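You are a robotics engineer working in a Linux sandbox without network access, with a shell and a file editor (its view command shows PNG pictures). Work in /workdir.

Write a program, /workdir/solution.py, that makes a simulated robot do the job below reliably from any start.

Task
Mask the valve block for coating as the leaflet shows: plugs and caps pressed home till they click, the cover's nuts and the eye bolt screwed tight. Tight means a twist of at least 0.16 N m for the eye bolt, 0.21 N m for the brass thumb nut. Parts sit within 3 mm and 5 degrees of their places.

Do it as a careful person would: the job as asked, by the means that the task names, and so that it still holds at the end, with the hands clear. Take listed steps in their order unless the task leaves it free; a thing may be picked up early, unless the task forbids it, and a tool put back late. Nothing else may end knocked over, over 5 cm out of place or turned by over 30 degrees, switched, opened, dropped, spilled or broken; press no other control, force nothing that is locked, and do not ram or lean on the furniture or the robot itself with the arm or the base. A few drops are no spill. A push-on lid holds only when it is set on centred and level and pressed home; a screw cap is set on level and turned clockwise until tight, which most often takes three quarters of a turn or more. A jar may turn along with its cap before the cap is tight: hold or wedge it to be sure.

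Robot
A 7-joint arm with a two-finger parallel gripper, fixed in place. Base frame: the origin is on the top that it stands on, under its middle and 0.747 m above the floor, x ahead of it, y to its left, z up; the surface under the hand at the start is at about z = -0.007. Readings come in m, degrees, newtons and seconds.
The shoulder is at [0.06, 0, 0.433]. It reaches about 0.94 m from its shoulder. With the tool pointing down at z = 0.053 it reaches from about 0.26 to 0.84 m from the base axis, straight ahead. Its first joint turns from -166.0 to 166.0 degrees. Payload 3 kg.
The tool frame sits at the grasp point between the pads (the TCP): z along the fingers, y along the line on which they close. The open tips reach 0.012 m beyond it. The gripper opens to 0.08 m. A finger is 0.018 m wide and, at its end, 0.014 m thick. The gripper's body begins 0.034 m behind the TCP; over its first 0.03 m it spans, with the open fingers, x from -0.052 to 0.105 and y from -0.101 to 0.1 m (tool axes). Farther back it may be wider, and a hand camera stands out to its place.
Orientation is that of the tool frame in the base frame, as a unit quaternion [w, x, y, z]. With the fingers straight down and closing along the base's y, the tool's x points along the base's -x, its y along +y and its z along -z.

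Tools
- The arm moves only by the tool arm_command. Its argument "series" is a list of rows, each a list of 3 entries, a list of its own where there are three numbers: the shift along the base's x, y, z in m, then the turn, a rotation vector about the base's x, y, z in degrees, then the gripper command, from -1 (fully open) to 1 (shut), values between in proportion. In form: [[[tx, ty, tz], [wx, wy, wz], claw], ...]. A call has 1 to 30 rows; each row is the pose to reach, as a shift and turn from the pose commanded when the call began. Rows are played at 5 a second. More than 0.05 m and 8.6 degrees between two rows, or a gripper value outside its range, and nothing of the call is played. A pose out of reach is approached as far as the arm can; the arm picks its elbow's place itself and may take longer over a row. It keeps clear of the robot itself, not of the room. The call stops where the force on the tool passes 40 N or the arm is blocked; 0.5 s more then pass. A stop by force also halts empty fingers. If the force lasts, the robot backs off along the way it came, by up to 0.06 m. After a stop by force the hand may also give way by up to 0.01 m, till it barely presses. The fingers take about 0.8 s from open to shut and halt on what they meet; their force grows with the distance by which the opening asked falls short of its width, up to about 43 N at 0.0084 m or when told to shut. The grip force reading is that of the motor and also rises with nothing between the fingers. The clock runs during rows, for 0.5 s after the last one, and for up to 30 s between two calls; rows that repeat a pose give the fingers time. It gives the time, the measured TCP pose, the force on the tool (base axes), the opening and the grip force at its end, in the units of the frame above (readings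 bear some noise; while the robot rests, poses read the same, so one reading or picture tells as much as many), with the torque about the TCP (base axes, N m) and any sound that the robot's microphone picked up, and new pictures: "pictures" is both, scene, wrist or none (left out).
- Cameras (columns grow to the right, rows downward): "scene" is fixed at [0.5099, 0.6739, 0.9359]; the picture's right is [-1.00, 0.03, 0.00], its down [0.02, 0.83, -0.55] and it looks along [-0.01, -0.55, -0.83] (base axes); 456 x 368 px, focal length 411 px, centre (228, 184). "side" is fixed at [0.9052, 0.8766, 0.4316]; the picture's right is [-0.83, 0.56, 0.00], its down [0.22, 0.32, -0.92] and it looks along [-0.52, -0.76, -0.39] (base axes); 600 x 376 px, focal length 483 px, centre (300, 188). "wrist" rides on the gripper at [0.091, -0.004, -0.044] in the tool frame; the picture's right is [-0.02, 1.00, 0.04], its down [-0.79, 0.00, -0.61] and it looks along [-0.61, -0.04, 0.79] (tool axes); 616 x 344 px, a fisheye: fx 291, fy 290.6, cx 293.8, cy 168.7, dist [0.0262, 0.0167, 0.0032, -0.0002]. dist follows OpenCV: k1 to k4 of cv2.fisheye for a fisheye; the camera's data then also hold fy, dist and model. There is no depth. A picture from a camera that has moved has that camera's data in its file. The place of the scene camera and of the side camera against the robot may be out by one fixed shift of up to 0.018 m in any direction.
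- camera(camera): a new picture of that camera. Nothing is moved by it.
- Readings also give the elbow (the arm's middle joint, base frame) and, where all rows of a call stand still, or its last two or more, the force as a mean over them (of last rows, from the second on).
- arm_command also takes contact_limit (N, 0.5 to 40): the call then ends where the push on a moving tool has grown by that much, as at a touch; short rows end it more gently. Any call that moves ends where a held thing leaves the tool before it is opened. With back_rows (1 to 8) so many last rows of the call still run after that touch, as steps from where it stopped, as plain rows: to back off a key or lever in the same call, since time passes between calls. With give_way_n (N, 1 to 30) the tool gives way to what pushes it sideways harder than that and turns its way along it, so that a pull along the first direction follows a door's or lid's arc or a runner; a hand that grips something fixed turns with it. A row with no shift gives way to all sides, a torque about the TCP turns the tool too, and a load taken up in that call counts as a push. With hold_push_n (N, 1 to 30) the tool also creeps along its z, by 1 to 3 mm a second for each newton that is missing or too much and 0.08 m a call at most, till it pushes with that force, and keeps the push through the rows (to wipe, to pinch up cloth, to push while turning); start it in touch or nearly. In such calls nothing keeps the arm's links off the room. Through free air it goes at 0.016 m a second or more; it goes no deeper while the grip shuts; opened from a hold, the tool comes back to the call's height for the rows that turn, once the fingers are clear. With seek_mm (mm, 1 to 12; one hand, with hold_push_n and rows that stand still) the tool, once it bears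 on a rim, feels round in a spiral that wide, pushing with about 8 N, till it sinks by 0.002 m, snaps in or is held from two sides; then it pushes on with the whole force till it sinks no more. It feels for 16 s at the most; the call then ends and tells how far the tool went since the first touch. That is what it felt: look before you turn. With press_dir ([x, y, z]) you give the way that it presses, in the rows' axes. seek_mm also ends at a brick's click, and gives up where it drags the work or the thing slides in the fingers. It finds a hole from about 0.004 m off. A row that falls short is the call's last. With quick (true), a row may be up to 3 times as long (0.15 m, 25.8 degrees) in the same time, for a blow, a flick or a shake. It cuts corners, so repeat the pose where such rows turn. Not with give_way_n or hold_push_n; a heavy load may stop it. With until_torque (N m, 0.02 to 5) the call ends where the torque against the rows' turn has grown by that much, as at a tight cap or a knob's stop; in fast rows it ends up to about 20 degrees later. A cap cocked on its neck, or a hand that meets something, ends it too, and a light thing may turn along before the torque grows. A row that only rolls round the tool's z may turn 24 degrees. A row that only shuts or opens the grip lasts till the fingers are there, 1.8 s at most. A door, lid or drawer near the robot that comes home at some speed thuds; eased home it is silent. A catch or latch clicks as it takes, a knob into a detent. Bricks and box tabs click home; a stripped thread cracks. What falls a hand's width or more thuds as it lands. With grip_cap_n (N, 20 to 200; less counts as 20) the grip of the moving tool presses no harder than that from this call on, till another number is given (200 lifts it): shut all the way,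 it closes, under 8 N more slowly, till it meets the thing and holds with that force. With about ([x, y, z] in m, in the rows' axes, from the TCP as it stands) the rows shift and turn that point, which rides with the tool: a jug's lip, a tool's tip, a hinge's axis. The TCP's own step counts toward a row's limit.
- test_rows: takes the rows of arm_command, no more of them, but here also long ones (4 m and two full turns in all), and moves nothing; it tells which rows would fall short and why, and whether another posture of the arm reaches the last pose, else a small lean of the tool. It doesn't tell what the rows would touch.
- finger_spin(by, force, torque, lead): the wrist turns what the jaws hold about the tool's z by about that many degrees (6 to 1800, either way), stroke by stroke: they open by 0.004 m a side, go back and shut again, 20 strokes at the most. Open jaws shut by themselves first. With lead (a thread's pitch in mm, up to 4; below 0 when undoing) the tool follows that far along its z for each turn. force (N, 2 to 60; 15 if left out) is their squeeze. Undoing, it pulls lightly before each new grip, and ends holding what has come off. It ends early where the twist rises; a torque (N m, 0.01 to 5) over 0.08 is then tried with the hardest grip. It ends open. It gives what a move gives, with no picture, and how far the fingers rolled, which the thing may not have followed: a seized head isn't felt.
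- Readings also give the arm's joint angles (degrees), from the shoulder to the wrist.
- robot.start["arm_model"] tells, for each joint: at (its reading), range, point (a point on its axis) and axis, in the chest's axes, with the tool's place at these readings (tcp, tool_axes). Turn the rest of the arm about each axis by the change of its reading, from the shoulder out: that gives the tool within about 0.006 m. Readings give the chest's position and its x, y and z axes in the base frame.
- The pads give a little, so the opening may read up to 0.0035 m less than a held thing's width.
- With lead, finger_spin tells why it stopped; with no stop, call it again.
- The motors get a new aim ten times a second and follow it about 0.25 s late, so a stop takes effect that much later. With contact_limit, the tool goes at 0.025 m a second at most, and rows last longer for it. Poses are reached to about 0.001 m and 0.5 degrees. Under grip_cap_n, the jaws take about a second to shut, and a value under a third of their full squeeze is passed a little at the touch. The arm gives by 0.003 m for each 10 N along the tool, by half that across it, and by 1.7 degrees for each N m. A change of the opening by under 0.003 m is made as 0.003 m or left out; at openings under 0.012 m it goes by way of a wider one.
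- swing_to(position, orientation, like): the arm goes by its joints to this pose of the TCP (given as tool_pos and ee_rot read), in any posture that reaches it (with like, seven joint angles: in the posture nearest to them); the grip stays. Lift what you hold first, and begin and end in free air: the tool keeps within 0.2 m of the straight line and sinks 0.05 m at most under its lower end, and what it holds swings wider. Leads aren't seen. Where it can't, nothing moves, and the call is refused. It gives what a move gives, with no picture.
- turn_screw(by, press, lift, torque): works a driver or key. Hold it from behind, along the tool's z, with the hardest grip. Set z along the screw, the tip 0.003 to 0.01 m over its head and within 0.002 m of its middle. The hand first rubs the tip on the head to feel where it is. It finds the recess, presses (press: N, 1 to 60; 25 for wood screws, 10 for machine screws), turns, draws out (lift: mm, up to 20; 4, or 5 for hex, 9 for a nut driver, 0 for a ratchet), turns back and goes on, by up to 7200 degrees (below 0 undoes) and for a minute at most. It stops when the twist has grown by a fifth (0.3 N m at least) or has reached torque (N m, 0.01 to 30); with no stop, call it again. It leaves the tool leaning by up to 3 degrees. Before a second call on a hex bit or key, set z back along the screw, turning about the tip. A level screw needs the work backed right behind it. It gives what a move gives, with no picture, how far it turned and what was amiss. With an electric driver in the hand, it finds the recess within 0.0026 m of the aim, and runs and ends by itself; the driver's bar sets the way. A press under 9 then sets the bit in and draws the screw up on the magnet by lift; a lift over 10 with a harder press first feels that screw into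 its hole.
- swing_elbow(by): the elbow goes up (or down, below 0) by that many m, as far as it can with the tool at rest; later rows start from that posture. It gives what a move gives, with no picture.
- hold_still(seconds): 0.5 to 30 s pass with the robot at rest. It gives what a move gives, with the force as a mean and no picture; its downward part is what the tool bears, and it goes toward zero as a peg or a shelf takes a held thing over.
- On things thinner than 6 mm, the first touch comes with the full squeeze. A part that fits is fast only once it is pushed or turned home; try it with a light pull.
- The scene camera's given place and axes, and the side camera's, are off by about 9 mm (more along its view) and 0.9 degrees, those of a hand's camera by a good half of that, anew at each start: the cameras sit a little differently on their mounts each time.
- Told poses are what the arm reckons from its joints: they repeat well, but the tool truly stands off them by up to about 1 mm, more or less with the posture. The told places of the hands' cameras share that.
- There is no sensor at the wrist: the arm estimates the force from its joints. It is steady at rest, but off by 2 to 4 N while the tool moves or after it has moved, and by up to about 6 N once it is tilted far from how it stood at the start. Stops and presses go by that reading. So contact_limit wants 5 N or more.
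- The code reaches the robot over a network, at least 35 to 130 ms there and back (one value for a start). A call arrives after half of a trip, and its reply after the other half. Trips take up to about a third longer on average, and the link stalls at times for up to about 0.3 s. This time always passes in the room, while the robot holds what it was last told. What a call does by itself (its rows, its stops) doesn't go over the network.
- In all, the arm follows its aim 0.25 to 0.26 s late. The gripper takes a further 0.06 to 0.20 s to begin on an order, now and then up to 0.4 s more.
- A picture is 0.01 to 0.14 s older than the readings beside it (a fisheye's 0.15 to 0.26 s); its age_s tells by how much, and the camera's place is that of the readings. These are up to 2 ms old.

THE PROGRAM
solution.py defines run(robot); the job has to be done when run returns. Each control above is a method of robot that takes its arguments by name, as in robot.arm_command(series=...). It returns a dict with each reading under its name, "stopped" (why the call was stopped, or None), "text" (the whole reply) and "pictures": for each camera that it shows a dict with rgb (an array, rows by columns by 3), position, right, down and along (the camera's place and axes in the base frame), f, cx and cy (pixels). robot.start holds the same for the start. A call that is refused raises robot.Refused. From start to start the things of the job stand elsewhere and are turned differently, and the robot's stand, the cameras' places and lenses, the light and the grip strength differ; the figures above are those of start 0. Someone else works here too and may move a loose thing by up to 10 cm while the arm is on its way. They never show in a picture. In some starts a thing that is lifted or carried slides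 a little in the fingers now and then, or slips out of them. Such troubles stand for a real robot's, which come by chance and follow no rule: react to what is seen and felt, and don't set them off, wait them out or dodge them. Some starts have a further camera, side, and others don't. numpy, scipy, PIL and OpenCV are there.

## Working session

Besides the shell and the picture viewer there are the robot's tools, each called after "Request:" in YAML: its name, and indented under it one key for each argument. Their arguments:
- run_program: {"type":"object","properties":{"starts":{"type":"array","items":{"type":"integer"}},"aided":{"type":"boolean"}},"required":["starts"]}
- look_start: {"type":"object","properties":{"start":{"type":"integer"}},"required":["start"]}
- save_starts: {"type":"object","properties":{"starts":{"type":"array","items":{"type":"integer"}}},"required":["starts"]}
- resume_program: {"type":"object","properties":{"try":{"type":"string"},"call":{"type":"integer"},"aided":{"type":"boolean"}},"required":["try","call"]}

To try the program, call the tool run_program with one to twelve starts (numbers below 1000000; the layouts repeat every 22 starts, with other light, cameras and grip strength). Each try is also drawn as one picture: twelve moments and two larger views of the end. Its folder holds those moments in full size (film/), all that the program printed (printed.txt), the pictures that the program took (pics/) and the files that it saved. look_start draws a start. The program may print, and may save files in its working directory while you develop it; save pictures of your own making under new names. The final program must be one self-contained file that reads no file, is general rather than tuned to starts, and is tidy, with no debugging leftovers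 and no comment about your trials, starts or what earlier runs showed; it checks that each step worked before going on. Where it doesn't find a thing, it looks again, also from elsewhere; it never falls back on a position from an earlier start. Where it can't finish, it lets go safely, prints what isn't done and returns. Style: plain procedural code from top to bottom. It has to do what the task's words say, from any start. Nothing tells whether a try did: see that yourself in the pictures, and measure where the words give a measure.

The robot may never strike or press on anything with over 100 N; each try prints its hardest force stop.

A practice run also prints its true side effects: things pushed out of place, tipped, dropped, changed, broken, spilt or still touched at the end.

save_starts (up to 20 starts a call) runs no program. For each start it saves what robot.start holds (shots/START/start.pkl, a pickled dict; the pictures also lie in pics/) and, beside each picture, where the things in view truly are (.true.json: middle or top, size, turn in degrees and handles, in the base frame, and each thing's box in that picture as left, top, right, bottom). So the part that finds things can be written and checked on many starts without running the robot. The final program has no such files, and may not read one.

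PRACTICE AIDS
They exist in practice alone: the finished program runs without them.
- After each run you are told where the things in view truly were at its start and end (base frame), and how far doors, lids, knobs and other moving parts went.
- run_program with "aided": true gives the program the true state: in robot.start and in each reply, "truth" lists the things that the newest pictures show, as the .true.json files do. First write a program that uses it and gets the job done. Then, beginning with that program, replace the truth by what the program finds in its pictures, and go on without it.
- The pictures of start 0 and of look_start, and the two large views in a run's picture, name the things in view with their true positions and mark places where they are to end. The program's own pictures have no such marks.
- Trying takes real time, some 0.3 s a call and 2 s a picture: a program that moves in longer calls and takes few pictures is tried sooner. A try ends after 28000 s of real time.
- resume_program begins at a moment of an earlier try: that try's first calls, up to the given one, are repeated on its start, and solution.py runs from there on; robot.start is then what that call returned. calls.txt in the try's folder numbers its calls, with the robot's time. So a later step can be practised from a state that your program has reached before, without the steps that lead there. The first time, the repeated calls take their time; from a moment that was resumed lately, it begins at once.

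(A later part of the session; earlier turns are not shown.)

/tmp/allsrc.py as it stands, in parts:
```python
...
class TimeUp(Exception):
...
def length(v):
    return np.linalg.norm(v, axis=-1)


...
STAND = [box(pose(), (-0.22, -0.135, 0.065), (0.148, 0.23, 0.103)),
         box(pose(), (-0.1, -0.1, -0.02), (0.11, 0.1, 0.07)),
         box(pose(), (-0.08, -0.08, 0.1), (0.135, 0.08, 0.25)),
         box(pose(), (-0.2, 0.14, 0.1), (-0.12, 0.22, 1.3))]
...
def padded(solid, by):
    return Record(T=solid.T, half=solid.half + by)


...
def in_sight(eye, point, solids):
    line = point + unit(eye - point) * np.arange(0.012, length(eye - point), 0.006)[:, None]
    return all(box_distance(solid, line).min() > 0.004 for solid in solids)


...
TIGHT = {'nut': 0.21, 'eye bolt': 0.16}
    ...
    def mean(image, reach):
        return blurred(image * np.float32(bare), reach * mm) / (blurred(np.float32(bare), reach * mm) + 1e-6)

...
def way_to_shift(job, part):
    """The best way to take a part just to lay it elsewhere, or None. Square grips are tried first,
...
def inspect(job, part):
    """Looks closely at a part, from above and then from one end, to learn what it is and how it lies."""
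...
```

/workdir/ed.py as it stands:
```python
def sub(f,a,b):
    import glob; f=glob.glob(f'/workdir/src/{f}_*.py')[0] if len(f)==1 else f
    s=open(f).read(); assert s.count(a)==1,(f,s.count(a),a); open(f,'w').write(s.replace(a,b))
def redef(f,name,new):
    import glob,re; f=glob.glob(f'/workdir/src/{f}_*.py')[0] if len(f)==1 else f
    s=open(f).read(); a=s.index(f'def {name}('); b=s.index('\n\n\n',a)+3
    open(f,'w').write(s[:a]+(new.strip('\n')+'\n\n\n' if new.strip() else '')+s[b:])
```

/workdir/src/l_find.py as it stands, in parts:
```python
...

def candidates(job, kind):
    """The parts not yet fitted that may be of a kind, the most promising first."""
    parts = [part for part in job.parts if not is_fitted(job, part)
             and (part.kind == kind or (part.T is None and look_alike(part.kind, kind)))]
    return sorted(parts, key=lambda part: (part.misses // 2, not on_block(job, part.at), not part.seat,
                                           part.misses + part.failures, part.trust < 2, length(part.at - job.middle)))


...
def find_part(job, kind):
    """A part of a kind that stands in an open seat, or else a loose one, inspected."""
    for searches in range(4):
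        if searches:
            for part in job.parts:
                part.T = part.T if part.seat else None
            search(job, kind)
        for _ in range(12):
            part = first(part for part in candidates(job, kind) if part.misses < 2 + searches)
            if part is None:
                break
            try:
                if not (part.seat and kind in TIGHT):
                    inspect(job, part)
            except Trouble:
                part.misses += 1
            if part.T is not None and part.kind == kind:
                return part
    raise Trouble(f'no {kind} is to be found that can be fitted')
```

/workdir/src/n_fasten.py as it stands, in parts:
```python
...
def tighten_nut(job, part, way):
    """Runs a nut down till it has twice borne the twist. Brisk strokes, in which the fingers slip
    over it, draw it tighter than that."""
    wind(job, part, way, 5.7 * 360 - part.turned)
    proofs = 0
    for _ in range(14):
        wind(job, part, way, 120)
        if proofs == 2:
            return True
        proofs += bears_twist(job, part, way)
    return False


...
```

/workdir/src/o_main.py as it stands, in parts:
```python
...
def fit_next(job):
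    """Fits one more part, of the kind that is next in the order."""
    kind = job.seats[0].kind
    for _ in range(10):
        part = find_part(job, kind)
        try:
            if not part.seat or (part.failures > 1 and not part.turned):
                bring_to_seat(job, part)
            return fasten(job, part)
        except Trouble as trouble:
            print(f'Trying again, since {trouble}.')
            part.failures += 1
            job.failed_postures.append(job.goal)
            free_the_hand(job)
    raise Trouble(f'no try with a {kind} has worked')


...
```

```bash
cd /workdir && diff -r src good/src052 && echo same; cat src/m_handle.py src/j_survey.py
```

```text
same
# ---------------------------------------------------------------- taking, laying and setting parts

def sink(job, T, limit, step=0.004):
    """Goes slowly to a pose, or till the tool touches something; gives the height left to go."""
    move(job, T, step, contact_limit=limit)
    return job.tool[2, 3] - T[2, 3]


def rise(job, by=HOVER):
    reply = move(job, shifted(job.aim, UP * by), 0.012)
    if reply['stopped']:
        raise Trouble(f'the hand could not rise: {reply["stopped"]}')


def check_held(job):
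    if job.opening < 0.004:
        raise Trouble(f'the {job.held.kind} is not between the fingers')


def grip_lightly(job):
    """A soft cap goes onto its stud only while it is round, so it is gripped anew till it is barely squeezed."""
    width = grip_width(job, 'cap')
    for attempt in range(10):
        if attempt:
            set_fingers(job, width + 0.006)
        set_fingers(job, width - 0.0012 - 0.0002 * (attempt % 3))
        stay(job, 1)
        if job.squeeze > 1.5 and job.opening > width - 0.0017 - 0.0001 * attempt:
            return


def seen_again(job, view, part):
    """A part's pose as a view shows it now, if it still lies about as it did."""
    def placed(p):
        return pose(turn('z', p[2]), part.at + [p[0], p[1], 0]) @ shifted(part.T, -part.at)

    refined = by_its_holes(job, view, part.kind, part.T) if part.kind == 'cover' else None
    if refined is not None:
        return refined
    shows_turn = part.kind in ('cover', 'eye bolt') or 20 < tilt_of(part.T) < 150
    score, p = refit(job, view, part.kind, placed, [0.001, 0.001, 3 * shows_turn])
    if length(p[:2]) > 0.006 or abs(p[2]) > 12 or not (score is None or is_good_fit(part.kind, score + 0.1)):
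        update_parts(job, view)
        raise Trouble(f'the {part.kind} no longer lies as it did')
    return placed(p)


def pick(job, part, way, lightly=False):
    """Takes a part and lifts it, after a last look at it."""
    set_fingers(job, way.opening)
    travel(job, way.above, way.q)
    view, in_hand = look(job), inverse(way.T) @ part.T
    if part.seat:
        check_standing(job, view, part)
    T = way.T if part.seat else seen_again(job, view, part) @ inverse(in_hand)
    approach(job, T)
    job.held, job.rest_turn, part.seat = part, T[:3, :3], None
    job.in_hand = shifted(in_hand, to_local(job.tool, T[:3, 3]) * [1, 0, 1])
    if lightly:
        grip_lightly(job)
    else:
        set_fingers(job, 0, 200 if part.kind in ('cover', 'nut') or is_taken_flat(part.kind, part.T) else 20)
    rise(job)
    check_held(job)


def let_go(job, seat=None):
    """Opens the fingers, notes where the part is left, and lifts the hand clear."""
    part, T = job.held, job.tool @ job.in_hand
    if seat:
        T[:3, 3] = seat_pose(job, seat)[:3, 3]
    set_fingers(job, job.opening + (0.009 if seat else 0.013))
    job.held, part.T, part.at = None, T, middle_of(job, part.kind, T)
    part.seat = None if seat is PARKING else seat
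    rise(job)


def lay_down(job, seat=None):
    way = way_to_lay(job, seat)
    travel(job, way.above, way.q)
    check_held(job)
    sink(job, way.T, 7)
    let_go(job)


def make_room(job, part):
    """Lays the nearest loose neighbour of a part elsewhere, or else slides the holder or the block away from it."""
    def room(block):
        gap = box_distance(block_body(job), to_base(job.block, to_local(block, part.at)))
        return min(gap - 0.07, room_to_work(job, block))

    for other in sorted(job.parts, key=lambda other: length(other.at - part.at)):
        if other is not part and not other.seat and length(other.at - part.at) < 0.13:
            inspect(job, other)
            way = way_to_shift(job, other)
            if way:
                pick(job, other, way)
                return lay_down(job)
    if on_block(job, part.at):
        raise Trouble(f'the hand cannot get at the {part.kind}')
    if not nudge_holder(job, part):
        draw_block(job, room)


def take_for(job, part, seat):
    """Gets a part into the hand with a grip that suits its seat. On the way it may have to be
    turned over, or laid where the hand can take it so."""
    for _ in range(7):
        fitting = way_to_fit(job, part, seat)
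        if fitting and not needs_turning(part.kind, part.T):
            return pick(job, part, fitting, lightly=part.kind == 'cap')
        way = fitting or way_to_shift(job, part)
        if way:
            pick(job, part, way)
            job.rest_turn = righted(job) if fitting else job.rest_turn
            lay_down(job, seat)
        else:
            make_room(job, part)
        inspect(job, part)
    raise Trouble(f'the {part.kind} will not lie so that it can be fitted')


def cap_slide(job):
    """How far the held cap has slid up in the fingers, by its outline in the hand camera's picture."""
    T, slides = job.tool @ job.in_hand, np.arange(-0.006, 0.0145, 0.0005)
    crop = part_crop(job, look(job), 'cap', middle_of(job, 'cap', T))
    masks = [silhouette(crop, shape(job, 'cap'), shifted(T, UP * by)) > 0 for by in slides]
    best = np.argmax([outline_match(crop, mask) + crop.votes[mask].sum() / mask.sum() for mask in masks])
    if crop.votes[masks[best]].sum() <= 0:
        raise Trouble('the cap is not to be seen between the fingers')
    return slides[best]


def slip_over_stud(job, T, depth):
    """Lowers a cap over its stud. Its grip is too light to feel a miss, which shows as a slide instead."""
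    slide = cap_slide(job)
    approach(job, shifted(T, UP * (depth + 0.004 - slide)))
    move(job, shifted(T, UP * (depth - 0.009 - slide)), 0.002)
    if cap_slide(job) - slide > max(0.6 * (T[2, 3] + depth - slide - job.tool[2, 3]), 0.002):
        raise Trouble('the cap does not go onto its stud')
    move(job, shifted(T, UP * 0.003), 0.003)


def feel_into_seat(job, T, depth):
    """Lowers the held part into its seat, and feels around for it if the part bears on the rim.
    An eye bolt that is held by the edges of its ring would tip over in that."""
    kind, opening, enough = job.held.kind, job.opening, np.clip(0.004, 0.35 * depth, 0.6 * depth)
    approach(job, shifted(T, UP * (depth + 0.008)))
    left = sink(job, T, 8, 0.002)
    if left > enough and (kind != 'eye bolt' or opening < 0.02):
        stay(job, 5, hold_push_n=8, seek_mm=4, press_dir=[0, 0, -1])
        left = sink(job, shifted(job.aim, UP * (T - job.aim)[2, 3]), 8, 0.002)
    if left > enough or abs(job.opening - opening) > 0.003:
        raise Trouble(f'the {kind} does not go into its place')


def set_in(job, seat):
    """Carries the held part to its seat, lowers it in and lets go."""
    way = way_to_seat(job, job.held, seat, job.in_hand, -LEAST_GAP)
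    if way is None:
        raise Trouble(f'the {seat.kind} cannot be brought to its place in this grip')
    travel(job, way.above, way.q)
    check_held(job)
    depth = job.size * (seat.rim - seat.at[2])
    job.clicked = False
    if seat.kind == 'cap':
        slip_over_stud(job, way.T, depth)
    else:
        feel_into_seat(job, way.T, depth)
    let_go(job, seat)


# ---------------------------------------------------------------- getting to know the bench

def new_job(robot):
    start = robot.start
    job = Record(robot=robot, limits=np.array(start['arm_model']['range'], float), claw=-1.0,
                 hues=dict(HUES), seats=list_seats(), filled=set(), failed_postures=[],
                 held=None, in_hand=None, clicked=False, nudged=False, deadline=3600, chance=np.random.default_rng(0))
    take_readings(job, start)
    job.aim, job.goal = job.tool, job.q
    job.mount = inverse(job.tool) @ make_view(start['pictures']['wrist']).told
    scene = make_view(start['pictures']['scene'])
    job.middle = turn('z', bearing(on_level(scene, scene.centre, 0))) @ [0.45, 0, 0]
    job.room = ConvexHull([(-0.08, 0), (-0.08, 0.09), (0.06, 0), (0.06, 0.09)])
    extend_room(job, [circle(0.1) + job.middle, circle(0.05) + job.tool[:3, 3]])
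    return job


def locate_block(job):
    """Looks over the bench from high up until the block is seen."""
    best = 0.35
    for side, far in ((0, 1), (25, 1.1), (-25, 1.1), (0, 1.4), (55, 1), (-55, 1)):
        spot = turn('z', side) @ job.middle * [far, far, 1]
        score, block, size = find_block(look_at(job, spot, 0.48), spot + UP * BLOCK[2], 0.42)
        if score > best:
            best, job.block, job.size = score, block, size
        if best > 0.7:
            break
    if job.block is None:
        raise Trouble('the valve block is not to be seen')
    job.middle = to_base(job.block, (0, -0.08, 0))
    extend_room(job, to_base(job.block, circle(1) * [0.22, 0.2, 0] + [0, -0.08, 0]))


def overview(job, x, y, side=(0, 0, 1), distance=0.46):
    """A look from high up at a place on the bench, given in the block's frame."""
    spot = to_base(job.block, (x, y, -BLOCK[2]))
    spot[:2] *= max(1, 0.33 / length(spot[:2]))
    return look_at(job, spot, distance, job.block[:3, :3] @ side)


def locate_holder(job, views):
    """Finds the holder in the views, and adds further ones while it is in doubt."""
    for place in ((0.25, -0.05, (-0.3, -0.3, 1)), (0.4, -0.1, (-0.3, 0, 1)), (0, -0.2), (-0.25, -0.1)):
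        score, job.holder = find_holder(job, views)
        if score > 0.3:
            break
        views.append(overview(job, *place))


def measure_block(job, views):
    """Looks closely at the block from several sides, to fix its place and the camera's seat."""
    views = list(views)
    facing = bearing(job.block[:3, 3])
    for turned, side in ((75, (0, 0, 1)), (60, (0.4, 0.5, 1)), (0, (0.7, 0, 1)), (0, (-0.4, 0, 1)),
                         (-60, (0.4, -0.5, 1)), (-75, (0, 0, 1))):
        view = look_at(job, to_base(job.block, (0.03, 0, 0)), 0.19, turn('z', facing) @ side, facing + turned)
        view.holes, view.pixels = sight_holes(job, view, 0.008, job.block)
        views.append(view)
        calibrate(job, views)
    for view in views:
        view.holes, view.pixels = sight_holes(job, view, 0.002, job.block)
    if calibrate(job, views) > 0.6 or sum(len(view.holes) for view in views[-6:]) < 20:
        raise Trouble('the holes of the block do not fit its pattern')
    job.calibrated = True
    return views


def look_over_block(job, distance=0.21, side=UP):
    across = bearing(job.block[:, 1])
    facing = bearing(job.block[:, 3]) + wrapped(across - bearing(job.block[:, 3]), 180)
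    return look_at(job, to_base(job.block, (0.025, 0, 0)), distance, job.block[:3, :3] @ side, facing)


def set_lookout(job):
    """Notes a pose above the block and where the holes appear from it. In later looks from
    the same pose, the small errors of arm and camera drop out."""
    view = look_over_block(job)
    numbers, pixels = sight_holes(job, view, 0.002, job.block)
    job.lookout = Record(T=job.aim, q=job.q, block=job.block, places=job.size * HOLE_PLACES)
    job.lookout.places[numbers] = to_local(job.block, on_level(view, pixels, job.block[2, 3]))


def block_by_holes(job, view, guess, search):
    """The block's pose from the empty holes in one view, or None if they are too few or disagree."""
    numbers, pixels = sight_holes(job, view, search, guess)
    known, seen = job.lookout.places[numbers], on_level(view, pixels, guess[2, 3])
    while len(known) > 1 and np.ptp(known[:, 0]) > 0.07:
        a, b = known - known.mean(0), seen - seen.mean(0)
        R = turn('z', bearing([np.sum(a * b), np.cross(a, b)[:, 2].sum()]))
        misfits = length(a @ R.T - b)
        if misfits.max() < 0.0007:
            return pose(R, seen.mean(0) - R @ known.mean(0))
        known, seen = known[misfits < misfits.max()], seen[misfits < misfits.max()]
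    return None


def place_block(job, block):
    """Takes note of a new pose of the block, with all that is in it."""
    change, job.block = block @ inverse(job.block), block
    for part in job.parts:
        if part.seat:
            part.T, part.at = change @ part.T, to_base(change, part.at)


def check_block(job):
    """Looks whether the block or the holder has slid, and whether anything lies on the block."""
    travel(job, job.lookout.T, job.lookout.q)
    view = look(job)
    block = block_by_holes(job, view, job.block, 0.004)
    yaws = bearing(job.block[:, 0]) + np.arange(-45, 46, 3)
    for place in ((0.3,), (0.25, (0, -0.3, 1)), (0.22, (0.3, 0, 1)), (0.4,)):
        if block is None:
            view = look_over_block(job, *place)
            block = block_by_holes(job, view, find_block(view, job.block[:3, 3], 0.3, job.filled, yaws)[1], 0.008)
    if block is None:
        raise Trouble('the holes of the block are not to be seen')
    place_block(job, block)
    shown, match = holder_in_view(job, view, job.holder)
    if shown > 0.4 and match < 0.35:
        locate_holder(job, [overview(job, *place) for place in ((0.33, 0.03), (0.25, -0.15), (0.1, -0.1))])
    update_parts(job, view)
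    if length((block - job.lookout.block)[:3, 3]) > 0.02:
        set_lookout(job)


def survey(job):
    """Finds the block, the leaflet, the holder and the parts."""
    vars(job).update(camera_fix=pose(), calibrated=False, bench=-0.005, block=None, leaflet=None, holder=None, parts=[])
    locate_block(job)
    views = [overview(job, *place) for place in (
        (-0.3, -0.08), (-0.12, 0.12, (0, -0.35, 1)), (0, -0.12), (0.12, 0.12, (0, -0.35, 1)),
        (0.33, 0.03), (0.25, -0.15))]
    for view in views:
        score, block, _ = find_block(view, job.block[:3, 3], 0.2)
        same = score > 0.3 and length((block - job.block)[:3, 3]) < 0.04
        view.holes, view.pixels = sight_holes(job, view, 0.008, block) if same else ([], np.zeros((0, 2)))
    calibrate(job, views)
    for x in (-0.25, 0.25, 0):
        score, leaflet = find_leaflet(job, views)
        if score > 0.33:
            break
        views.append(overview(job, x, 0.2, (0, -0.5, 1), 0.55))
    else:
        raise Trouble('the leaflet is not to be seen')
    job.leaflet = leaflet
    locate_holder(job, views)
    views = measure_block(job, views)
    job.holder = find_holder(job, views[:-6])[1]
    learn_ground(job, views)
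    for view in views:
        blank_hand(view, job.mount @ job.camera_fix, FULL_OPENING, 8)
        update_parts(job, view)
    known = np.vstack([part.at for part in job.parts if part.trust > 1] + [box_skin(block_body(job), 1)])
    job.worktop, job.first_block = ConvexHull(known[:, :2]), job.block
    extend_room(job, known)
    set_lookout(job)
```

```bash
cd /workdir && grep -n "def in_sight" -A14 src/*.py; grep -n "STAND\b" src/*.py; grep -n "job.holder" src/*.py; grep -n "def spot_parts" -A50 src/h_parts.py
```

```text
src/e_moves.py:86:def in_sight(eye, point, solids):
src/e_moves.py-87-    line = point + unit(eye - point) * np.arange(0.012, length(eye - point), 0.006)[:, None]
src/e_moves.py-88-    return all(box_distance(solid, line).min() > 0.004 for solid in solids)
src/e_moves.py-89-
src/e_moves.py-90-
src/e_moves.py-91-def look_at(job, point, distance, sides=UP, facing=None):
src/e_moves.py-92-    """Looks at a point from about that far and, as nearly as the arm can, from one of the given sides."""
src/e_moves.py-93-    mount, solids = job.mount @ job.camera_fix, obstacles(job)
src/e_moves.py-94-    heading, pitch, lean, rise, far = (v.ravel() for v in np.meshgrid(
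src/e_moves.py-95-        np.arange(0, 360, 20.0), [-60, -40, -20, 0, 20], [-20, 0, 20], [-0.2, 0.05], [1, 1.4, 2], indexing='ij'))
src/e_moves.py-96-    R = tool_turn(heading, pitch, lean)
src/e_moves.py-97-    sight = np.einsum('nij,nj->ni', R @ mount[:3, :3], unit(np.c_[0 * rise, rise, 0 * rise + 1]))
src/e_moves.py-98-    eyes = point - sight * distance * far[:, None]
src/e_moves.py-99-    poses = pose(R, eyes - R @ mount[:3, 3])
src/e_moves.py-100-    astray = angle_between(-sight[:, None], np.reshape(sides, (-1, 3))).min(1)
src/c_arm.py:10:STAND = [box(pose(), (-0.22, -0.135, 0.065), (0.148, 0.23, 0.103)),
src/d_space.py:26:    solids = [padded(solid, 0.001) for solid in STAND]
src/d_space.py:63:    gaps += [(box_distance(solid, middles) - radii)[4:] - 0.015 for solid in (STAND[2], COLUMN)]
src/e_moves.py:105:    screens = [solid for solid in (job.leaflet, job.holder, *STAND) if solid]
src/g_around.py:98:    crop.free &= ~hidden_by(crop, [block_body(job), job.leaflet, STAND[0]], 2)
src/g_around.py:105:    frees = [view.free * ~hidden_by(view, [block_body(job), job.leaflet, STAND[0]], 2) for view in views]
src/h_parts.py:179:    free = (view.free > 0.5) & ~hidden_by(view, [job.leaflet, *STAND[:3]], 3)
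src/lz_draw.py:8:    return box_distance(padded(STAND[0], UP), to_base(block, job.size * np.array(places))).min()
src/lz_draw.py:71:                                         for solid in (block_body(job), job.leaflet, *STAND))
src/lz_draw.py:81:    solids = STAND + [padded(job.leaflet, 0.015), job.holder]
src/d_space.py:30:    return solids + ([padded(job.holder, 0.003)] if job.holder else [])
src/e_moves.py:105:    screens = [solid for solid in (job.leaflet, job.holder, *STAND) if solid]
src/h_parts.py:91:    for solid in (block_body(job), job.holder):
src/h_parts.py:149:    ground = (length(hue - job.hues['bench']) < 0.17) | block | hidden_by(view, [job.holder], 2)
src/h_parts.py:158:            for level in (job.block[2, 3], job.holder.T[2, 3] + job.holder.half[2], job.bench):
src/h_parts.py:191:    screens = [block_body(job), job.holder]
src/i_fit.py:21:    for solid in [job.holder] if grey_on_grey else [job.holder, block_body(job)]:
src/j_survey.py:44:        score, job.holder = find_holder(job, views)
src/j_survey.py:118:    shown, match = holder_in_view(job, view, job.holder)
src/j_survey.py:148:    job.holder = find_holder(job, views[:-6])[1]
src/lz_draw.py:43:        if all(box_distance(solid, to_base(after, skin)).min() > 0.008 for solid in (job.leaflet, job.holder)):
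src/lz_draw.py:65:    holder, by = job.holder, 0.03 * unit((job.holder.T[:3, 3] - part.at) * [1, 1, 0])
src/lz_draw.py:81:    solids = STAND + [padded(job.leaflet, 0.015), job.holder]
142:def spot_parts(job, view, free):
143-    """Patches of the parts' colours and sizes in a view: (kind, middle)."""
144-    hue, found = hue_of(view.log), []
145-    masks = {colour: colour_share(job, hue, colour, job.hues['bench']) > 0.5 for colour in HUES}
146-    coloured = masks['red'] | masks['blue'] | masks['green'] | masks['yellow']
147-    masks['grey'] = grown(grown(masks['grey'] & ~grown(coloured, 2), 2), -2)
148-    block = hidden_by(view, [block_body(job), *block_fittings(job)], 2)
149-    ground = (length(hue - job.hues['bench']) < 0.17) | block | hidden_by(view, [job.holder], 2)
150-    inner = grown(np.pad(free[1:-1, 1:-1], 1), -1)
151-    free = free & ~covered_by(job, view, [part for part in job.parts if part.seat])
152-    for colour, mask in masks.items():
153-        mask = mask & free & ~block if colour == 'grey' else mask & free
154-        count, labels, stats, middles = cv2.connectedComponentsWithStats(mask.astype(np.uint8))
155-        cut = np.bincount(labels[~inner], minlength=count)
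156-        compact = length(stats[:, 2:4]) ** 2 < 9 * stats[:, 4]
157-        for i in np.flatnonzero((stats[:, 4] > 20) & (cut < 4) & compact):
158-            for level in (job.block[2, 3], job.holder.T[2, 3] + job.holder.half[2], job.bench):
159-                at = on_level(view, middles[i], level + 0.01)
160-                if floor_under(job, at) >= level - 1e-6:
161-                    break
162-            area = stats[i, 4] * (1000 * length(view.T[:3, 3] - at) / view.focal[0] / job.size) ** 2
163-            kinds = [kind for kind, (least, most) in AREAS.items()
164-                     if KINDS[kind].colour == colour and least < area < most]
165-            if kinds and well_seen(view, at):
166-                around = sample(np.float32(np.dstack([ground & free, free])), project(view, at + SURROUND))
167-                if around[:, 0].sum() > 0.6 * around[:, 1].sum():
168-                    found.append((kinds[0], at))
169-    return found
170-
171-
172-def well_seen(view, point):
173-    sight = view.T[:3, 3] - point
174-    return length(sight) < 0.72 and angle_between(sight, UP) < 58 and length(point[:2]) < 1.02
175-
176-
177-def update_parts(job, view):
178-    """Notes where a view shows loose parts, and forgets those that it shows to be gone."""
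179-    free = (view.free > 0.5) & ~hidden_by(view, [job.leaflet, *STAND[:3]], 3)
180-    unseen = [part for part in job.parts if not part.seat]
181-    for kind, at in spot_parts(job, view, free) + spot_eye_bolt(job, view):
182-        alike = [part for part in unseen if length((part.at - at)[:2]) < 0.022 and look_alike(part.kind, kind)]
183-        if alike:
184-            part = min(alike, key=lambda other: length(other.at - at))
185-            unseen = [other for other in unseen if other is not part]
186-            if part.T is None or length((part.at - at)[:2]) > 0.012:
187-                part.at, part.T = (part.at + at) / 2, None
188-            part.trust = min(part.trust + 1, 4)
189-        else:
190-            job.parts.append(Record(kind=kind, at=at, T=None, trust=1, seat=None, misses=0, failures=0, turned=0))
191-    screens = [block_body(job), job.holder]
192-    for part in unseen:
```

```bash
cd /workdir && cat src/i_fit.py; sed -n 186,199p src/h_parts.py; sed -n 85,100p src/h_parts.py
```

```text
# ---------------------------------------------------------------- a part's pose from its outline

def close_up(view, middle, reach, half=110):
    """The part of a view around a point, as a camera without distortion would take it."""
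    sight = middle - view.T[:3, 3]
    crop = Record(T=pose(turn_onto(view.T[:3, 2], sight) @ view.T[:3, :3], view.T[:3, 3]), fisheye=None,
                  focal=np.full(2, half * length(sight) / reach), centre=np.full(2, half - 0.5))
    pixels = np.stack(np.meshgrid(np.arange(2 * half), np.arange(2 * half)), -1)
    source = project(view, view.T[:3, 3] + rays(crop, pixels))
    crop.rgb, crop.log = sample(view.rgb, source), sample(view.log, source)
    crop.free = sample(view.free, source) > 0.99
    return crop


def part_crop(job, view, kind, middle):
    """A close-up with a vote for each pixel: 1 where it shows such a part, -1 where it does not,
    and 0 where it is hidden or may show a neighbour of the same colour."""
    colour = KINDS[kind].colour
    crop = close_up(view, middle, {'cover': 0.085, 'eye bolt': 0.045}.get(kind, 0.033))
    grey_on_grey = kind == 'eye bolt' and on_block(job, middle)
    for solid in [job.holder] if grey_on_grey else [job.holder, block_body(job)]:
        sides = np.trunc(np.clip(to_local(solid.T, [middle, view.T[:3, 3]]) / solid.half, -1, 1))
        if sides[0].any() and (colour == 'grey' or not np.any(sides[0] * sides[1] > 0)):
            crop.free &= ~hidden_by(crop, [solid], 2)
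    crop.free &= ~covered_by(job, crop, [part for part in job.parts if is_fitted(job, part) and part.kind != 'cover'])
    others = hidden_by(crop, [solid for part in job.parts if KINDS[part.kind].colour == colour != 'grey'
                              and 0.025 < length(part.at - middle) < 0.15 for solid in part_boxes(job, part)], 1)
    share, clear = np.zeros(crop.free.shape), crop.free & ~others
    if grey_on_grey:
        crop.free = bare_top(job, crop, [*job.filled, *sight_holes(job, view, 0.002, job.block)[0]])
        share = shiny_patches(job, crop, crop.free)
    elif clear.mean() > 0.1:
        share = grey_share(job, crop, kind) if colour == 'grey' else coloured_share(job, crop, colour, clear)
    crop.votes = np.float32(np.clip((share - 0.42) * 6, -1, ~others) * crop.free)
    return crop


def coloured_share(job, crop, colour, clear):
    """How much of a colour each pixel has, measured against the strongest of it among the clear pixels."""
    hue, bench = hue_of(crop.log), job.hues['bench']
    own = job.hues[colour] - bench
    shares = [colour_share(job, hue, colour, bench), (hue - bench) @ own / (own @ own)]
    return np.min([share / np.clip(np.percentile(share[clear], 97), 0.8, 2.5) for share in shares], 0)


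def grey_share(job, crop, kind):
    """How much each pixel differs from the ground around it, towards grey or, for metal, in light."""
    hue, light = hue_of(crop.log), crop.log.mean(-1)
    ground = np.median(hue[crop.free], 0)
    share = colour_share(job, hue, 'grey', ground)
    share /= np.clip(np.percentile(share[crop.free], 97 if kind == 'eye bolt' else 92), 0.6, 2)
    if kind == 'eye bolt':
        share += 0.5 * np.clip(light - np.median(light[crop.free]), -1, 0.6)
    return share


def silhouette(crop, pieces, T):
    local = to_local(crop.T, to_base(T, np.vstack(pieces)))
    pixels = np.round(16 * (crop.centre + crop.focal * local[:, :2] / local[:, 2:])).astype(np.int32)
    mask = np.zeros(crop.free.shape, np.uint8)
    for corners in np.split(pixels, np.cumsum([len(piece) for piece in pieces])[:-1]):
        cv2.fillConvexPoly(mask, cv2.convexHull(corners), 1, shift=4)
    return mask


def overlap(crops, pieces, T):
    """How well the outline at a pose agrees with the votes, from 0 to 1."""
    common, joint = 0, 1.0
    for crop in crops:
        mask = silhouette(crop, pieces, T)
        yes, no = np.array(cv2.mean(crop.split_votes, mask)[:2]) * cv2.countNonZero(mask)
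        common, joint = common + yes, joint + crop.all_for + no
    return common / joint


def keep_patch(crop, middle):
    """Drops the votes for all but the large patch nearest to a point; gives that patch's middle pixel."""
    count, labels, stats, middles = cv2.connectedComponentsWithStats(np.uint8(grown(crop.votes > 0, 3)))
    away = length(middles - project(crop, middle))
    best = np.argmax(np.r_[0.1, stats[1:, 4] / (1 + (away[1:] / 40) ** 2)])
    crop.votes[(labels != best) & (crop.votes > 0)] = 0
    crop.split_votes = np.dstack([np.maximum(crop.votes, 0), np.maximum(-crop.votes, 0)])
    crop.all_for = crop.split_votes[..., 0].sum()
    return middles[best]


def resting_pose(job, kind, x, y, yaw, tilt, floor):
    """The pose of a part that rests on a floor with its middle over x, y."""
    R = turn('z', yaw) @ turn('x', tilt)
    middle = R[:, 2] * height_of(job, kind) / 2
    return pose(R, (x - middle[0], y - middle[1], floor - (np.vstack(shape(job, kind)) @ R[2]).min()))


def middle_of(job, kind, T):
    return to_base(T, UP * height_of(job, kind) / 2)


def fit_standing(job, crops, seat):
    """The overlap and the pose of a part that stands in a seat. The eye bolt also shows its turn,
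    and it has play where it is parked."""
    def placed(x, y, yaw):
        return seat_pose(job, seat) @ pose(turn('z', yaw), np.clip((x, y, 0), -play, play))

    play = 0.003 if seat is PARKING else 0
    showing = [np.maximum(piece, [-1, -1, -job.size * seat.at[2]]) for piece in shape(job, seat.kind)]
    yaws = range(0, 180, 30 if seat.kind == 'eye bolt' else 180)
    found, score = max((polish(lambda p: overlap(crops, showing, placed(*p)), [0, 0, yaw], [0.001, 0.001, 8], 40)
                        for yaw in yaws), key=lambda fit: fit[1])
    return score + 0.04, placed(*found)


def fit_resting(job, views, kind, near):
    """The ways in which a part may rest near a point, or stand in an open seat: a list of (overlap, pose)."""
    pieces, floor = shape(job, kind), floor_under(job, near)
    crops = [part_crop(job, view, kind, near) for view in views]
    pixels = [keep_patch(crop, near) for crop in crops]
    seen = on_level(crops[0], pixels[0], floor + 0.009)
    starts = []
    for tilt in KINDS[kind].tilts:
        span = 180 if kind == 'cover' else 360 if tilt % 180 else 1
        trials = []
        for yaw in range(0, span, 10):
            T = resting_pose(job, kind, seen[0], seen[1], yaw, tilt, floor)
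            rows, columns = np.nonzero(silhouette(crops[0], pieces, T))
            if len(rows):
                x, y, _ = 2 * seen - on_level(crops[0], [columns.mean(), rows.mean()], seen[2])
                trials.append((overlap(crops, pieces, resting_pose(job, kind, x, y, yaw, tilt, floor)), x, y, yaw, tilt))
        trials.sort(reverse=True)
        starts += trials[:1] + [trial for trial in trials if abs(wrapped(trial[3] - trials[0][3])) > 120][:1]
    fits = []
    for _, x, y, yaw, tilt in sorted(starts, reverse=True)[:4]:
        found, score = polish(lambda p: overlap(crops, pieces, resting_pose(job, kind, *p, tilt, floor)),
                              [x, y, yaw], [0.001, 0.001, 5], 90)
        fits.append((score, resting_pose(job, kind, *found, tilt, floor)))
    fits += [fit_standing(job, crops, seat) for seat in job.seats + [PARKING]
             if seat.kind == kind and length((seat_pose(job, seat)[:3, 3] - near)[:2]) < 0.015]
    return fits or [(0, pose(at=near))]


def outline_match(crop, mask):
    """The share of a mask's outline along which a close-up shows an edge."""
    my, mx = np.gradient(blurred(np.float32(mask), 1))
    rim = (np.hypot(mx, my) > 0.2) & crop.free
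    nx, ny = unit(np.c_[mx[rim], my[rim]]).T[..., None]
    gy, gx = (slope[rim] for slope in np.gradient(blurred(crop.log, 1.5), axis=(0, 1)))
    across, along = length(gx * nx + gy * ny) ** 2, length(gx * ny - gy * nx) ** 2
    return np.sum(across / (across + 3 * along + 0.03 ** 2)) / (len(across) + 10)


def refit(job, view, kind, placed, steps):
    """The best overlap and its three values p, for a part that is at about placed(p = 0).
    The overlap is None where most of the part is hidden."""
    middle, pieces = middle_of(job, kind, placed(np.zeros(3))), shape(job, kind)
    crop = part_crop(job, view, kind, middle)
    expected = silhouette(crop, pieces, placed(np.zeros(3))) > 0
    if np.mean(crop.free[expected]) < 0.5:
        return None, np.zeros(3)
    crop.votes = np.minimum(crop.votes, grown(expected, 20))
    keep_patch(crop, middle)
    found, score = polish(lambda p: overlap([crop], pieces, placed(p)), np.zeros(3), steps, 90)
    return score, found


            if part.T is None or length((part.at - at)[:2]) > 0.012:
                part.at, part.T = (part.at + at) / 2, None
            part.trust = min(part.trust + 1, 4)
        else:
            job.parts.append(Record(kind=kind, at=at, T=None, trust=1, seat=None, misses=0, failures=0, turned=0))
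    screens = [block_body(job), job.holder]
    for part in unseen:
        reach = 0.06 if part.kind == 'cover' else 0.03
        whole = sample(np.float32(free), project(view, part.at + circle(reach, 12))).min() > 0.99
        if whole and well_seen(view, part.at) and in_sight(view.T[:3, 3], part.at, screens):
            part.trust -= 1
    job.parts = [part for part in job.parts if part.trust > 0]


                for view in views]
        job.hues[name] = np.median(np.vstack(seen), 0)


def floor_under(job, point):
    """The height of the face that a thing at this point would lie on."""
    for solid in (block_body(job), job.holder):
        if solid and np.all(np.abs(to_local(solid.T, point)[:2]) < solid.half[:2]):
            return solid.T[2, 3] + solid.half[2]
    return job.bench


def on_block(job, point):
    return bool(np.all(np.abs(to_local(job.block, point)[:2]) < job.size * BLOCK[:2] / 2))
```

```bash
cd /workdir && cat S.sh; ./S.sh 052 | cut -c1-170 | head -90
```

```text
#!/bin/bash
# S.sh run : per-start summary of parts and troubles
for d in /workdir/runs/$1_start*; do echo; echo == $(basename $d); grep -n "=====\|TROUBLE\|# search" $d/log.txt | sed 's/: *# / /; s/; the commanded.*//; s/TROUBLE in //' | cut -c1-110 | awk '/=====/{printf "%s ",$3":"$(NF-2); next}{k=$0; sub(/^[0-9]+/,"",k); if(k!=last) printf "\n  L%s | ",$0; else printf "+"; last=k}'; done; echo

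== 052_start178
red:46 red:104 blue:146 blue:205 blue:265 green:327 green:384 cap:442 cap:520 cap:585 
  L549 lay_down a swing ended short: the held thing left the tool | 
  L556 inspect no cap is to be made out where one was seen | cap:722 cover:819 nut:842 nut:938 +++++++eye:1157 
  L1083 set_in a swing ended short: the held thing left the tool | 
== 052_start179
red:42 red:102 blue:162 blue:218 
  L187 pick the blue no longer lies as it did | blue:288 green:364 green:421 cap:474 cap:572 cap:666 cap:750 cover:811 nut:839 nut:950 eye:1051 
== 052_start180
red:42 red:94 blue:150 blue:204 blue:258 green:313 green:369 cap:406 cap:493 cap:568 
  L601 pick the cap no longer lies as it did | cap:709 ++cover:840 nut:861 nut:954 eye:1030 
== 052_start181
red:42 red:102 blue:159 blue:217 blue:279 green:341 green:377 cap:446 cap:535 cap:627 cap:718 cover:789 nut:811 nut:905 eye:1002 
== 052_start182
red:43 red:77 blue:137 blue:190 blue:241 green:312 green:347 cap:400 cap:480 cap:564 cap:631 cover:712 nut:732 nut:835 eye:933 
== 052_start183
red:42 red:96 blue:152 blue:209 blue:265 green:343 green:400 cap:456 cap:534 cap:597 
  L577 cap_slide the cap is not to be seen between the fingers | 
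  L673 set_in the cap does not go onto its stud | ++cap:904 cover:946 nut:966 nut:1063 eye:1159 
  L1062 lay_down a swing ended short: the held thing left the tool | 
== 052_start184
red:43 red:77 blue:113 blue:167 blue:222 green:277 green:314 cap:375 cap:468 cap:529 cap:597 cover:683 nut:703 nut:808 eye:901 
  L924 set_in a swing ended short: the held thing left the tool | 
== 052_start185
red:42 red:81 blue:116 blue:173 blue:231 green:286 green:339 cap:393 cap:475 cap:558 cap:641 cover:703 nut:724 nut:817 eye:917 
== 052_start186
red:45 red:101 blue:157 blue:215 blue:272 green:351 green:388 cap:457 cap:528 cap:618 
  L604 set_in a move ended short: stopped in row 1: the held thing left the tool | cap:779 cover:845 nut:869 nut:974 
  L891 pick a move ended short: the hand is held back | +eye:1145 
== 052_start187
red:42 red:100 blue:135 blue:192 blue:246 green:305 green:364 cap:416 cap:482 cap:559 cap:666 cover:726 
  L652 pick the cover no longer lies as it did | 
  L679 inspect no cover is to be made out where one was seen | nut:784 nut:875 eye:965 
== 052_start188
red:43 red:95 blue:149 blue:202 blue:256 green:310 green:344 cap:400 cap:481 cap:545 cap:632 cover:719 nut:756 nut:848 eye:933 
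== 052_start189
red:43 red:78 blue:112 blue:171 blue:227 green:282 green:337 cap:394 cap:461 cap:629 cap:722 
  L756 lay_down a swing ended short: the held thing left the tool | +
  L852 set_in a swing ended short: the held thing left the tool | 
  L880 pick the hand could not rise: stopped in row 1: the held thing left the tool | cover:902 nut:922 
  L975 set_in a swing ended short: the held thing left the tool | nut:1057 eye:1205 
```

```bash
cd /workdir && grep -n "#" runs/052_start178/log.txt | awk -F: '$1>760 && $1<960' | cut -c1-190 | grep -i "inspect\|TROUBLE\|=====\|make_room\|nudge" | head -40; cat dev_tail.py | head -70
```

```text
852:   # ===== nut 938 1486.5 05:31
862:   # TROUBLE in inspect no cap is to be made out where one was seen
869:   # TROUBLE in inspect no cap is to be made out where one was seen
881:   # TROUBLE in inspect no cap is to be made out where one was seen
895:   # TROUBLE in inspect no cap is to be made out where one was seen
908:   # TROUBLE in inspect no cap is to be made out where one was seen
924:   # TROUBLE in inspect no cap is to be made out where one was seen
930:   # TROUBLE in inspect no cap is to be made out where one was seen
948:   # nudge_holder True
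949:   # make_room

# ---- dev harness
import pickle,time,copy,sys,os
np.set_printoptions(precision=4,suppress=True,linewidth=200)
class Logged:
    def __init__(s,robot,n=0):
        s.r=robot; s.start=robot.start; s.Refused=robot.Refused; s.n=n; s.f=open('log.txt','w',buffering=1); s.last=None; s.t=0
    def __getattr__(s,name):
        def f(**a):
            b={k:v for k,v in a.items() if k not in('series','position','orientation','like')}
            if 'series' in a: b['rows']=(len(a['series']),np.round(np.array(a['series'][-1][0])*1000,1).tolist(),round(float(length(a['series'][-1][1])),1),round(a['series'][-1][2],2))
            try: r=getattr(s.r,name)(**a)
            except s.Refused as e:
                print('REFUSED',name,b,e,file=s.f); raise
            assert s.t<4500 and s.n<6000
            s.n+=1; s.last=r; s.t=r.get('time_s',s.t)
            if name=='camera': return r
            extra=[l for l in r['text'].split('\n') if l.split(':')[0] not in('time_s','tool_pos','ee_rot','wrist_force','mean force','wrist_torque','opening','gripper_force','joint angles','elbow','chest position','chest axes',"joints allow a turn about the tool's z of")]
            if name=='hold_still' and not extra: return r
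            if 'like' in a: b=dict(q=np.round(r['joint angles']).astype(int).tolist(),dq=int(np.abs(np.array(a['like'])-r['joint angles']).max()),err=round(1000*float(length(np.array(a['position'])-r['tool_pos'])),1))
            print(s.n,r['time_s'],name[:5],b,r['tool_pos'],'F',r['wrist_force'],'M',r['wrist_torque'][2],'o',r['opening'],r['gripper_force'],*extra,file=s.f)
            return r
        return f
def say(job,*a): print('   #',*a,file=job.robot.f)
def checkpoint(job,**more):
    r=job.robot; job.robot=None
    pickle.dump((job,more),open(f'ck_{r.n}.pkl','wb')); job.robot=r; say(job,'checkpoint',r.n)
class Unp(pickle.Unpickler):
    def find_class(s,m,n): return Record if n in('Record','SimpleNamespace') else super().find_class(m,n)
import types
Record.__reduce__=lambda s:(types.SimpleNamespace,(),vars(s))
def restore(robot,path):
    job,more=Unp(open('/workdir/runs/'+path,'rb')).load(); job.robot=Logged(robot,int(path.split('_')[-1][:-4])); take_readings(job,robot.start); job.deadline=job.time+900; return job,more
def true_near(job,at):
    r=job.robot.camera(camera='wrist'); T=r.get('truth') or []
    T=T['things'] if isinstance(T,dict) else T
    if T:
        t=min((t for t in T if t['size'][0]<.11),key=lambda t:length(np.array(t['centre'])-at)); say(job,'TRUE',t['name'],t['centre'],'tilt',t.get('tilt'),'yaw',t.get('yaw'),'blk',(to_local(job.block,t['centre'])*1000).round(1)); return t
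def spy(name,show):
    f=globals()[name]
    def g(job,*a,**k):
        try: r=f(job,*a,**k)
        except Trouble as e:
            if not getattr(e,'said',0): say(job,'TROUBLE in',name,e); e.said=1
            raise
        t=show(job,r,*a)
        if t is not None: say(job,name,*t)
        return r
    globals()[name]=g
R3=lambda v:np.round(v,3).tolist()
spy('likeliest',lambda j,r,v,*a:(len(v),r[2],round(r[0],2),'tilt',round(tilt_of(r[1])),R3(middle_of(j,r[2],r[1]))))
spy('mouth_darkness',lambda j,r,v,T,e:(round(r,2),'angle',round(angle_between(to_local(T,v.T[:3,3]),UP)),'call',j.robot.n))
spy('refit',lambda j,r,*a:(r[0] and round(r[0],2),np.round(r[1]*[1000,1000,1],1)))
for n in ('search',): spy(n,lambda j,r,*a:())
spy('set_in',lambda j,r,*a:(r,))
def slim(v): return dict(vars(v),rgb=np.uint8(v.rgb),log=None,free=v.free>.5)
spy('by_its_holes',lambda j,r,v,k,T:(r is not None and ((r-T)[:2,3]*1000).round(1),))
for n in ('press_home','screw_home','bring_to_seat','free_the_hand','check_standing','find_part'): spy(n,lambda j,r,*a:None)
def truth_of(job,at):
    T=job.robot.last.get('truth') or []
    T=T['things'] if isinstance(T,dict) else T
    T=[t for t in T if t['size'][0]<.11]
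    return min(T,key=lambda t:length(np.array(t['centre'])-at)) if T else None
def load_err(job):
    e=middle_of(job,job.held.kind,job.tool@job.in_hand); t=truth_of(job,e)
    return ('err',((t['centre']-e)@turn('z',bearing(job.tool[:,0]))*1000).round(1),t['tilt']) if t else ()
spy('cap_slide',lambda j,r:(round(r*1000,1),*load_err(j),j.opening,j.squeeze,'call',j.robot.n))
_fn=fit_next
def fit_next(job):
    checkpoint(job); say(job,'=====',job.seats[0].kind,job.robot.n,job.robot.t,time.strftime('%H:%M'))
```

```bash
cd /workdir && cat > e_.py <<'EOF'
from ed import *
sub('i', "    if np.mean(crop.free[expected]) < 0.5:\n", "    if np.mean(crop.free[expected]) < 0.5 or not in_sight(view.T[:3, 3], middle, [padded(STAND[0], 0.003)]):\n")
sub('l', '''def candidates(job, kind):''', '''def made_out(job, part):
    """Whether a close look shows how a part lies."""
    try:
        inspect(job, part)
    except Trouble:
        part.misses += 1
    return part.T is not None


def candidates(job, kind):''')
sub('l', '''            try:
                if not (part.seat and kind in TIGHT):
                    inspect(job, part)
            except Trouble:
                part.misses += 1
            if part.T is not None and part.kind == kind:
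                return part
''', '''            if ((part.seat and kind in TIGHT) or made_out(job, part)) and part.kind == kind:
                return part
''')
sub('m', '''        if other is not part and not other.seat and length(other.at - part.at) < 0.13:
            inspect(job, other)
            way = way_to_shift(job, other)
''', '''        if other is not part and not other.seat and other.misses < 2 and length(other.at - part.at) < 0.13:
            way = made_out(job, other) and way_to_shift(job, other)
''')
sub('o', "    for _ in range(10):\n        part = find_part", "    for _ in range(14):\n        part = find_part")
sub('j', "deadline=3600", "deadline=4200")
EOF
python3 e_.py && grep -n "\.T = \|\.T, part.at = \|part.T = " src/*.py | cut -c1-170; cat src/n_fasten.py
```

```text
src/e_moves.py:81:    view.T = view.told @ job.camera_fix
src/f_block.py:116:            view.T = view.told @ job.camera_fix
src/h_parts.py:187:                part.at, part.T = (part.at + at) / 2, None
src/j_survey.py:102:            part.T, part.at = change @ part.T, to_base(change, part.at)
src/l_find.py:48:    part.T = part.seat = None
src/l_find.py:63:    part.kind, part.T = kind, T if refined is None else refined
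src/l_find.py:109:                part.T = part.T if part.seat else None
src/lz_draw.py:74:        holder.T = shifted(holder.T, by)
src/m_handle.py:73:    job.held, part.T, part.at = None, T, middle_of(job, part.kind, T)
src/n_fasten.py:108:    part.T = part.T @ pose(turn('z', start - way.rolled))
src/o_main.py:29:    part.T = home_pose(job, part)
# ---------------------------------------------------------------- pressing and screwing home

THREAD_PITCH = 0.00125


def check_standing(job, view, part):
    """Makes sure that a view shows the part's colour where its head should be."""
    crop = part_crop(job, view, part.kind, part.at)
    head = silhouette(crop, shape(job, part.kind)[-1:], part.T) > 0
    if np.sum(crop.votes[head] > 0) < 0.6 * np.sum(crop.free[head]):
        part.seat = None
        raise Trouble(f'the {part.kind} is not seen to stand in its place')


def home_pose(job, part):
    return shifted(part.T, UP * (job.block[2, 3] + job.size * ORDER[part.kind][1] - part.T[2, 3]))


def press_home(job, part):
    """Presses on a plug or cap with the shut fingers, harder each time, till it clicks."""
    top = to_base(home_pose(job, part), UP * height_of(job, part.kind))
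    heading, pitch = (v.ravel() for v in np.meshgrid(np.arange(0, 360, 15.0), [0, -15, 15, -30]))
    R = tool_turn(heading, pitch)
    tips = np.c_[0.009 * np.sign(pitch), 0 * pitch, 0 * pitch + TIP]
    way = first(from_overhead(job, part, pose(R, top - np.einsum('nij,nj->ni', R, tips)), 0, np.abs(pitch) / 5))
    if way is None:
        raise Trouble(f'the hand cannot get over the {part.kind}')
    travel(job, way.above, way.q)
    set_fingers(job, 0)
    check_standing(job, look(job), part)
    for force in (20, 28, 35):
        if job.clicked:
            break
        approach(job, shifted(way.T, UP * 0.005))
        sink(job, shifted(way.T, -UP * 0.01), force, 0.001)
        rise(job)
    if not job.clicked:
        raise Trouble(f'the {part.kind} does not click home')


def roll(job, way, angle, sinking, **options):
    """Rolls the upright tool clockwise by an angle; gives the reason if it was stopped."""
    start, count = bearing(job.aim[:, 0]), int(abs(angle) / 23) + 1
    rows = [[[0, 0, float(-share * sinking)], [0, 0, float(-share * angle)], job.claw]
            for share in np.arange(1, count + 1) / count]
    aim = pose(turn('z', -angle) @ job.aim[:3, :3], job.aim[:3, 3] - UP * sinking)
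    stopped = call(job, 'arm_command', aim, series=rows, **options)['stopped']
    way.rolled += angle / 2 + wrapped(start - bearing(job.aim[:, 0]) - angle / 2)
    return stopped


def room_to_roll(job, part, way, sense):
    """How far the things around let the open hand roll from a grip, clockwise (1) or back (-1)."""
    solids = obstacles(job, part)
    for angle in range(5, 365, 5):
        if hand_clearance(job, way.T @ pose(turn('z', sense * angle)), way.opening, solids) < 0.0025:
            return angle - 5
    return np.inf


def free_roll(job, way, q, sense):
    """How much farther the hand can roll in a posture, clockwise (1) or back (-1)."""
    return max(min(way.room[sense] - sense * way.rolled, abs(job.limits[6, max(sense, 0)] - q[6]) - 15), 0)


def way_to_screw(job, part):
    """The upright grip on a nut or the eye bolt that allows the longest strokes."""
    is_nut, home = part.kind == 'nut', home_pose(job, part)
    spins = range(0, 360, 20) if is_nut else (90, 270)
    grips = [shifted(home @ grasp(job, part.kind, 0, spin), UP * (0.002 if is_nut else 0.008)) for spin in spins]
    ways = list(islice(from_overhead(job, part, grips, grip_width(job, part.kind) + 0.009), 6))
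    for way in ways:
        way.rolled, way.room = 0, {sense: room_to_roll(job, part, way, sense) for sense in (1, -1)}
        way.sweep = sum(free_roll(job, way, way.q, sense) for sense in (1, -1))
    way = max(ways, key=lambda other: min(other.sweep, 230) - other.cost, default=None)
    if way is None or way.sweep < (40 if is_nut else 125):
        raise Trouble(f'the hand has no room to turn the {part.kind}')
    return way


def wind_back(job, part, way, needed):
    """Centres the open hand and, if it cannot roll on by the angle needed, rolls it back.
    For the eye bolt it goes back by half a turn, so that the fingers meet the ring's faces again."""
    centred = way.T @ pose(turn('z', way.rolled))
    if not np.allclose(job.aim[:2], centred[:2], atol=1e-5):
        move(job, centred, 0.004)
    if free_roll(job, way, job.q, 1) < needed:
        back = min(free_roll(job, way, job.q, -1), 300 if part.kind == 'nut' else 180)
        if roll(job, way, -back, (job.aim - way.T)[2, 3]):
            raise Trouble(f'the hand met something beside the {part.kind}')


def stroke(job, part, way, angle):
    """Turns a part clockwise in one grip, by up to an angle, or till the twist is well over that of a
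    tight one. Gives the reason if it was stopped, and the opening before and after."""
    is_nut = part.kind == 'nut'
    wind_back(job, part, way, way.sweep / 2 if is_nut else max(way.sweep / 2 - 90, 10))
    start, ahead = way.rolled, min(free_roll(job, way, job.q, 1), angle)
    before = set_fingers(job, 0, 200 if is_nut else 20)['opening']
    if before < 0.004:
        part.seat = None
    if part.seat is None or ahead < 5:
        raise Trouble(f'the fingers get no hold to turn the {part.kind}')
    stopped = roll(job, way, ahead, THREAD_PITCH * ahead / 360, until_torque=(3 if is_nut else 2) * TIGHT[part.kind])
    after = job.opening
    set_fingers(job, way.opening)
    part.turned += way.rolled - start
    part.T = part.T @ pose(turn('z', start - way.rolled))
    return stopped, before, after


def wind(job, part, way, angle):
    """Turns a nut by an angle, stroke by stroke, or till a stroke is stopped."""
    goal, stopped = part.turned + angle, None
    while part.turned < goal - 5 and not stopped:
        stopped = stroke(job, part, way, max(goal - part.turned, 45))[0]


def bears_twist(job, part, way):
    """Whether a nut withstands the twist at which it counts as tight."""
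    wind_back(job, part, way, 35)
    start = bearing(job.aim[:, 0])
    reply = call(job, 'finger_spin', by=35, force=60, torque=TIGHT[part.kind], lead=1000 * THREAD_PITCH)
    job.aim = job.tool
    way.rolled += wrapped(start - bearing(job.aim[:, 0]))
    return 'torque' in str(reply['stopped'])


def tighten_nut(job, part, way):
    """Runs a nut down till it has twice borne the twist. Brisk strokes, in which the fingers slip
    over it, draw it tighter than that."""
    wind(job, part, way, 5.7 * 360 - part.turned)
    proofs = 0
    for _ in range(14):
        wind(job, part, way, 120)
        if proofs == 2:
            return True
        proofs += bears_twist(job, part, way)
    return False


def tighten_eye_bolt(job, part, way):
    """Turns the eye bolt till the twist ends a stroke, and its ring stands so fast that it pries the fingers apart."""
    thickness, angle = np.inf, 180
    for _ in range(45):
        stopped, before, after = stroke(job, part, way, angle)
        thickness = min(thickness, before, after)
        pried = after > thickness + 0.0006
        if (pried and 'torque' in str(stopped)) or after > thickness + 0.002:
            return True
        angle = 25 if pried else 180
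    return False


def screw_home(job, part):
    way = way_to_screw(job, part)
    travel(job, way.above, way.q)
    set_fingers(job, way.opening)
    if part.kind == 'nut' and not part.turned:
        check_standing(job, look(job), part)
    approach(job, way.T)
    tight = tighten_nut(job, part, way) if part.kind == 'nut' else tighten_eye_bolt(job, part, way)
    rise(job)
    if not tight:
        raise Trouble(f'the {part.kind} does not come tight')
    if part.turned < 4 * 360:
        raise Trouble(f'the {part.kind} binds before it is down')
```

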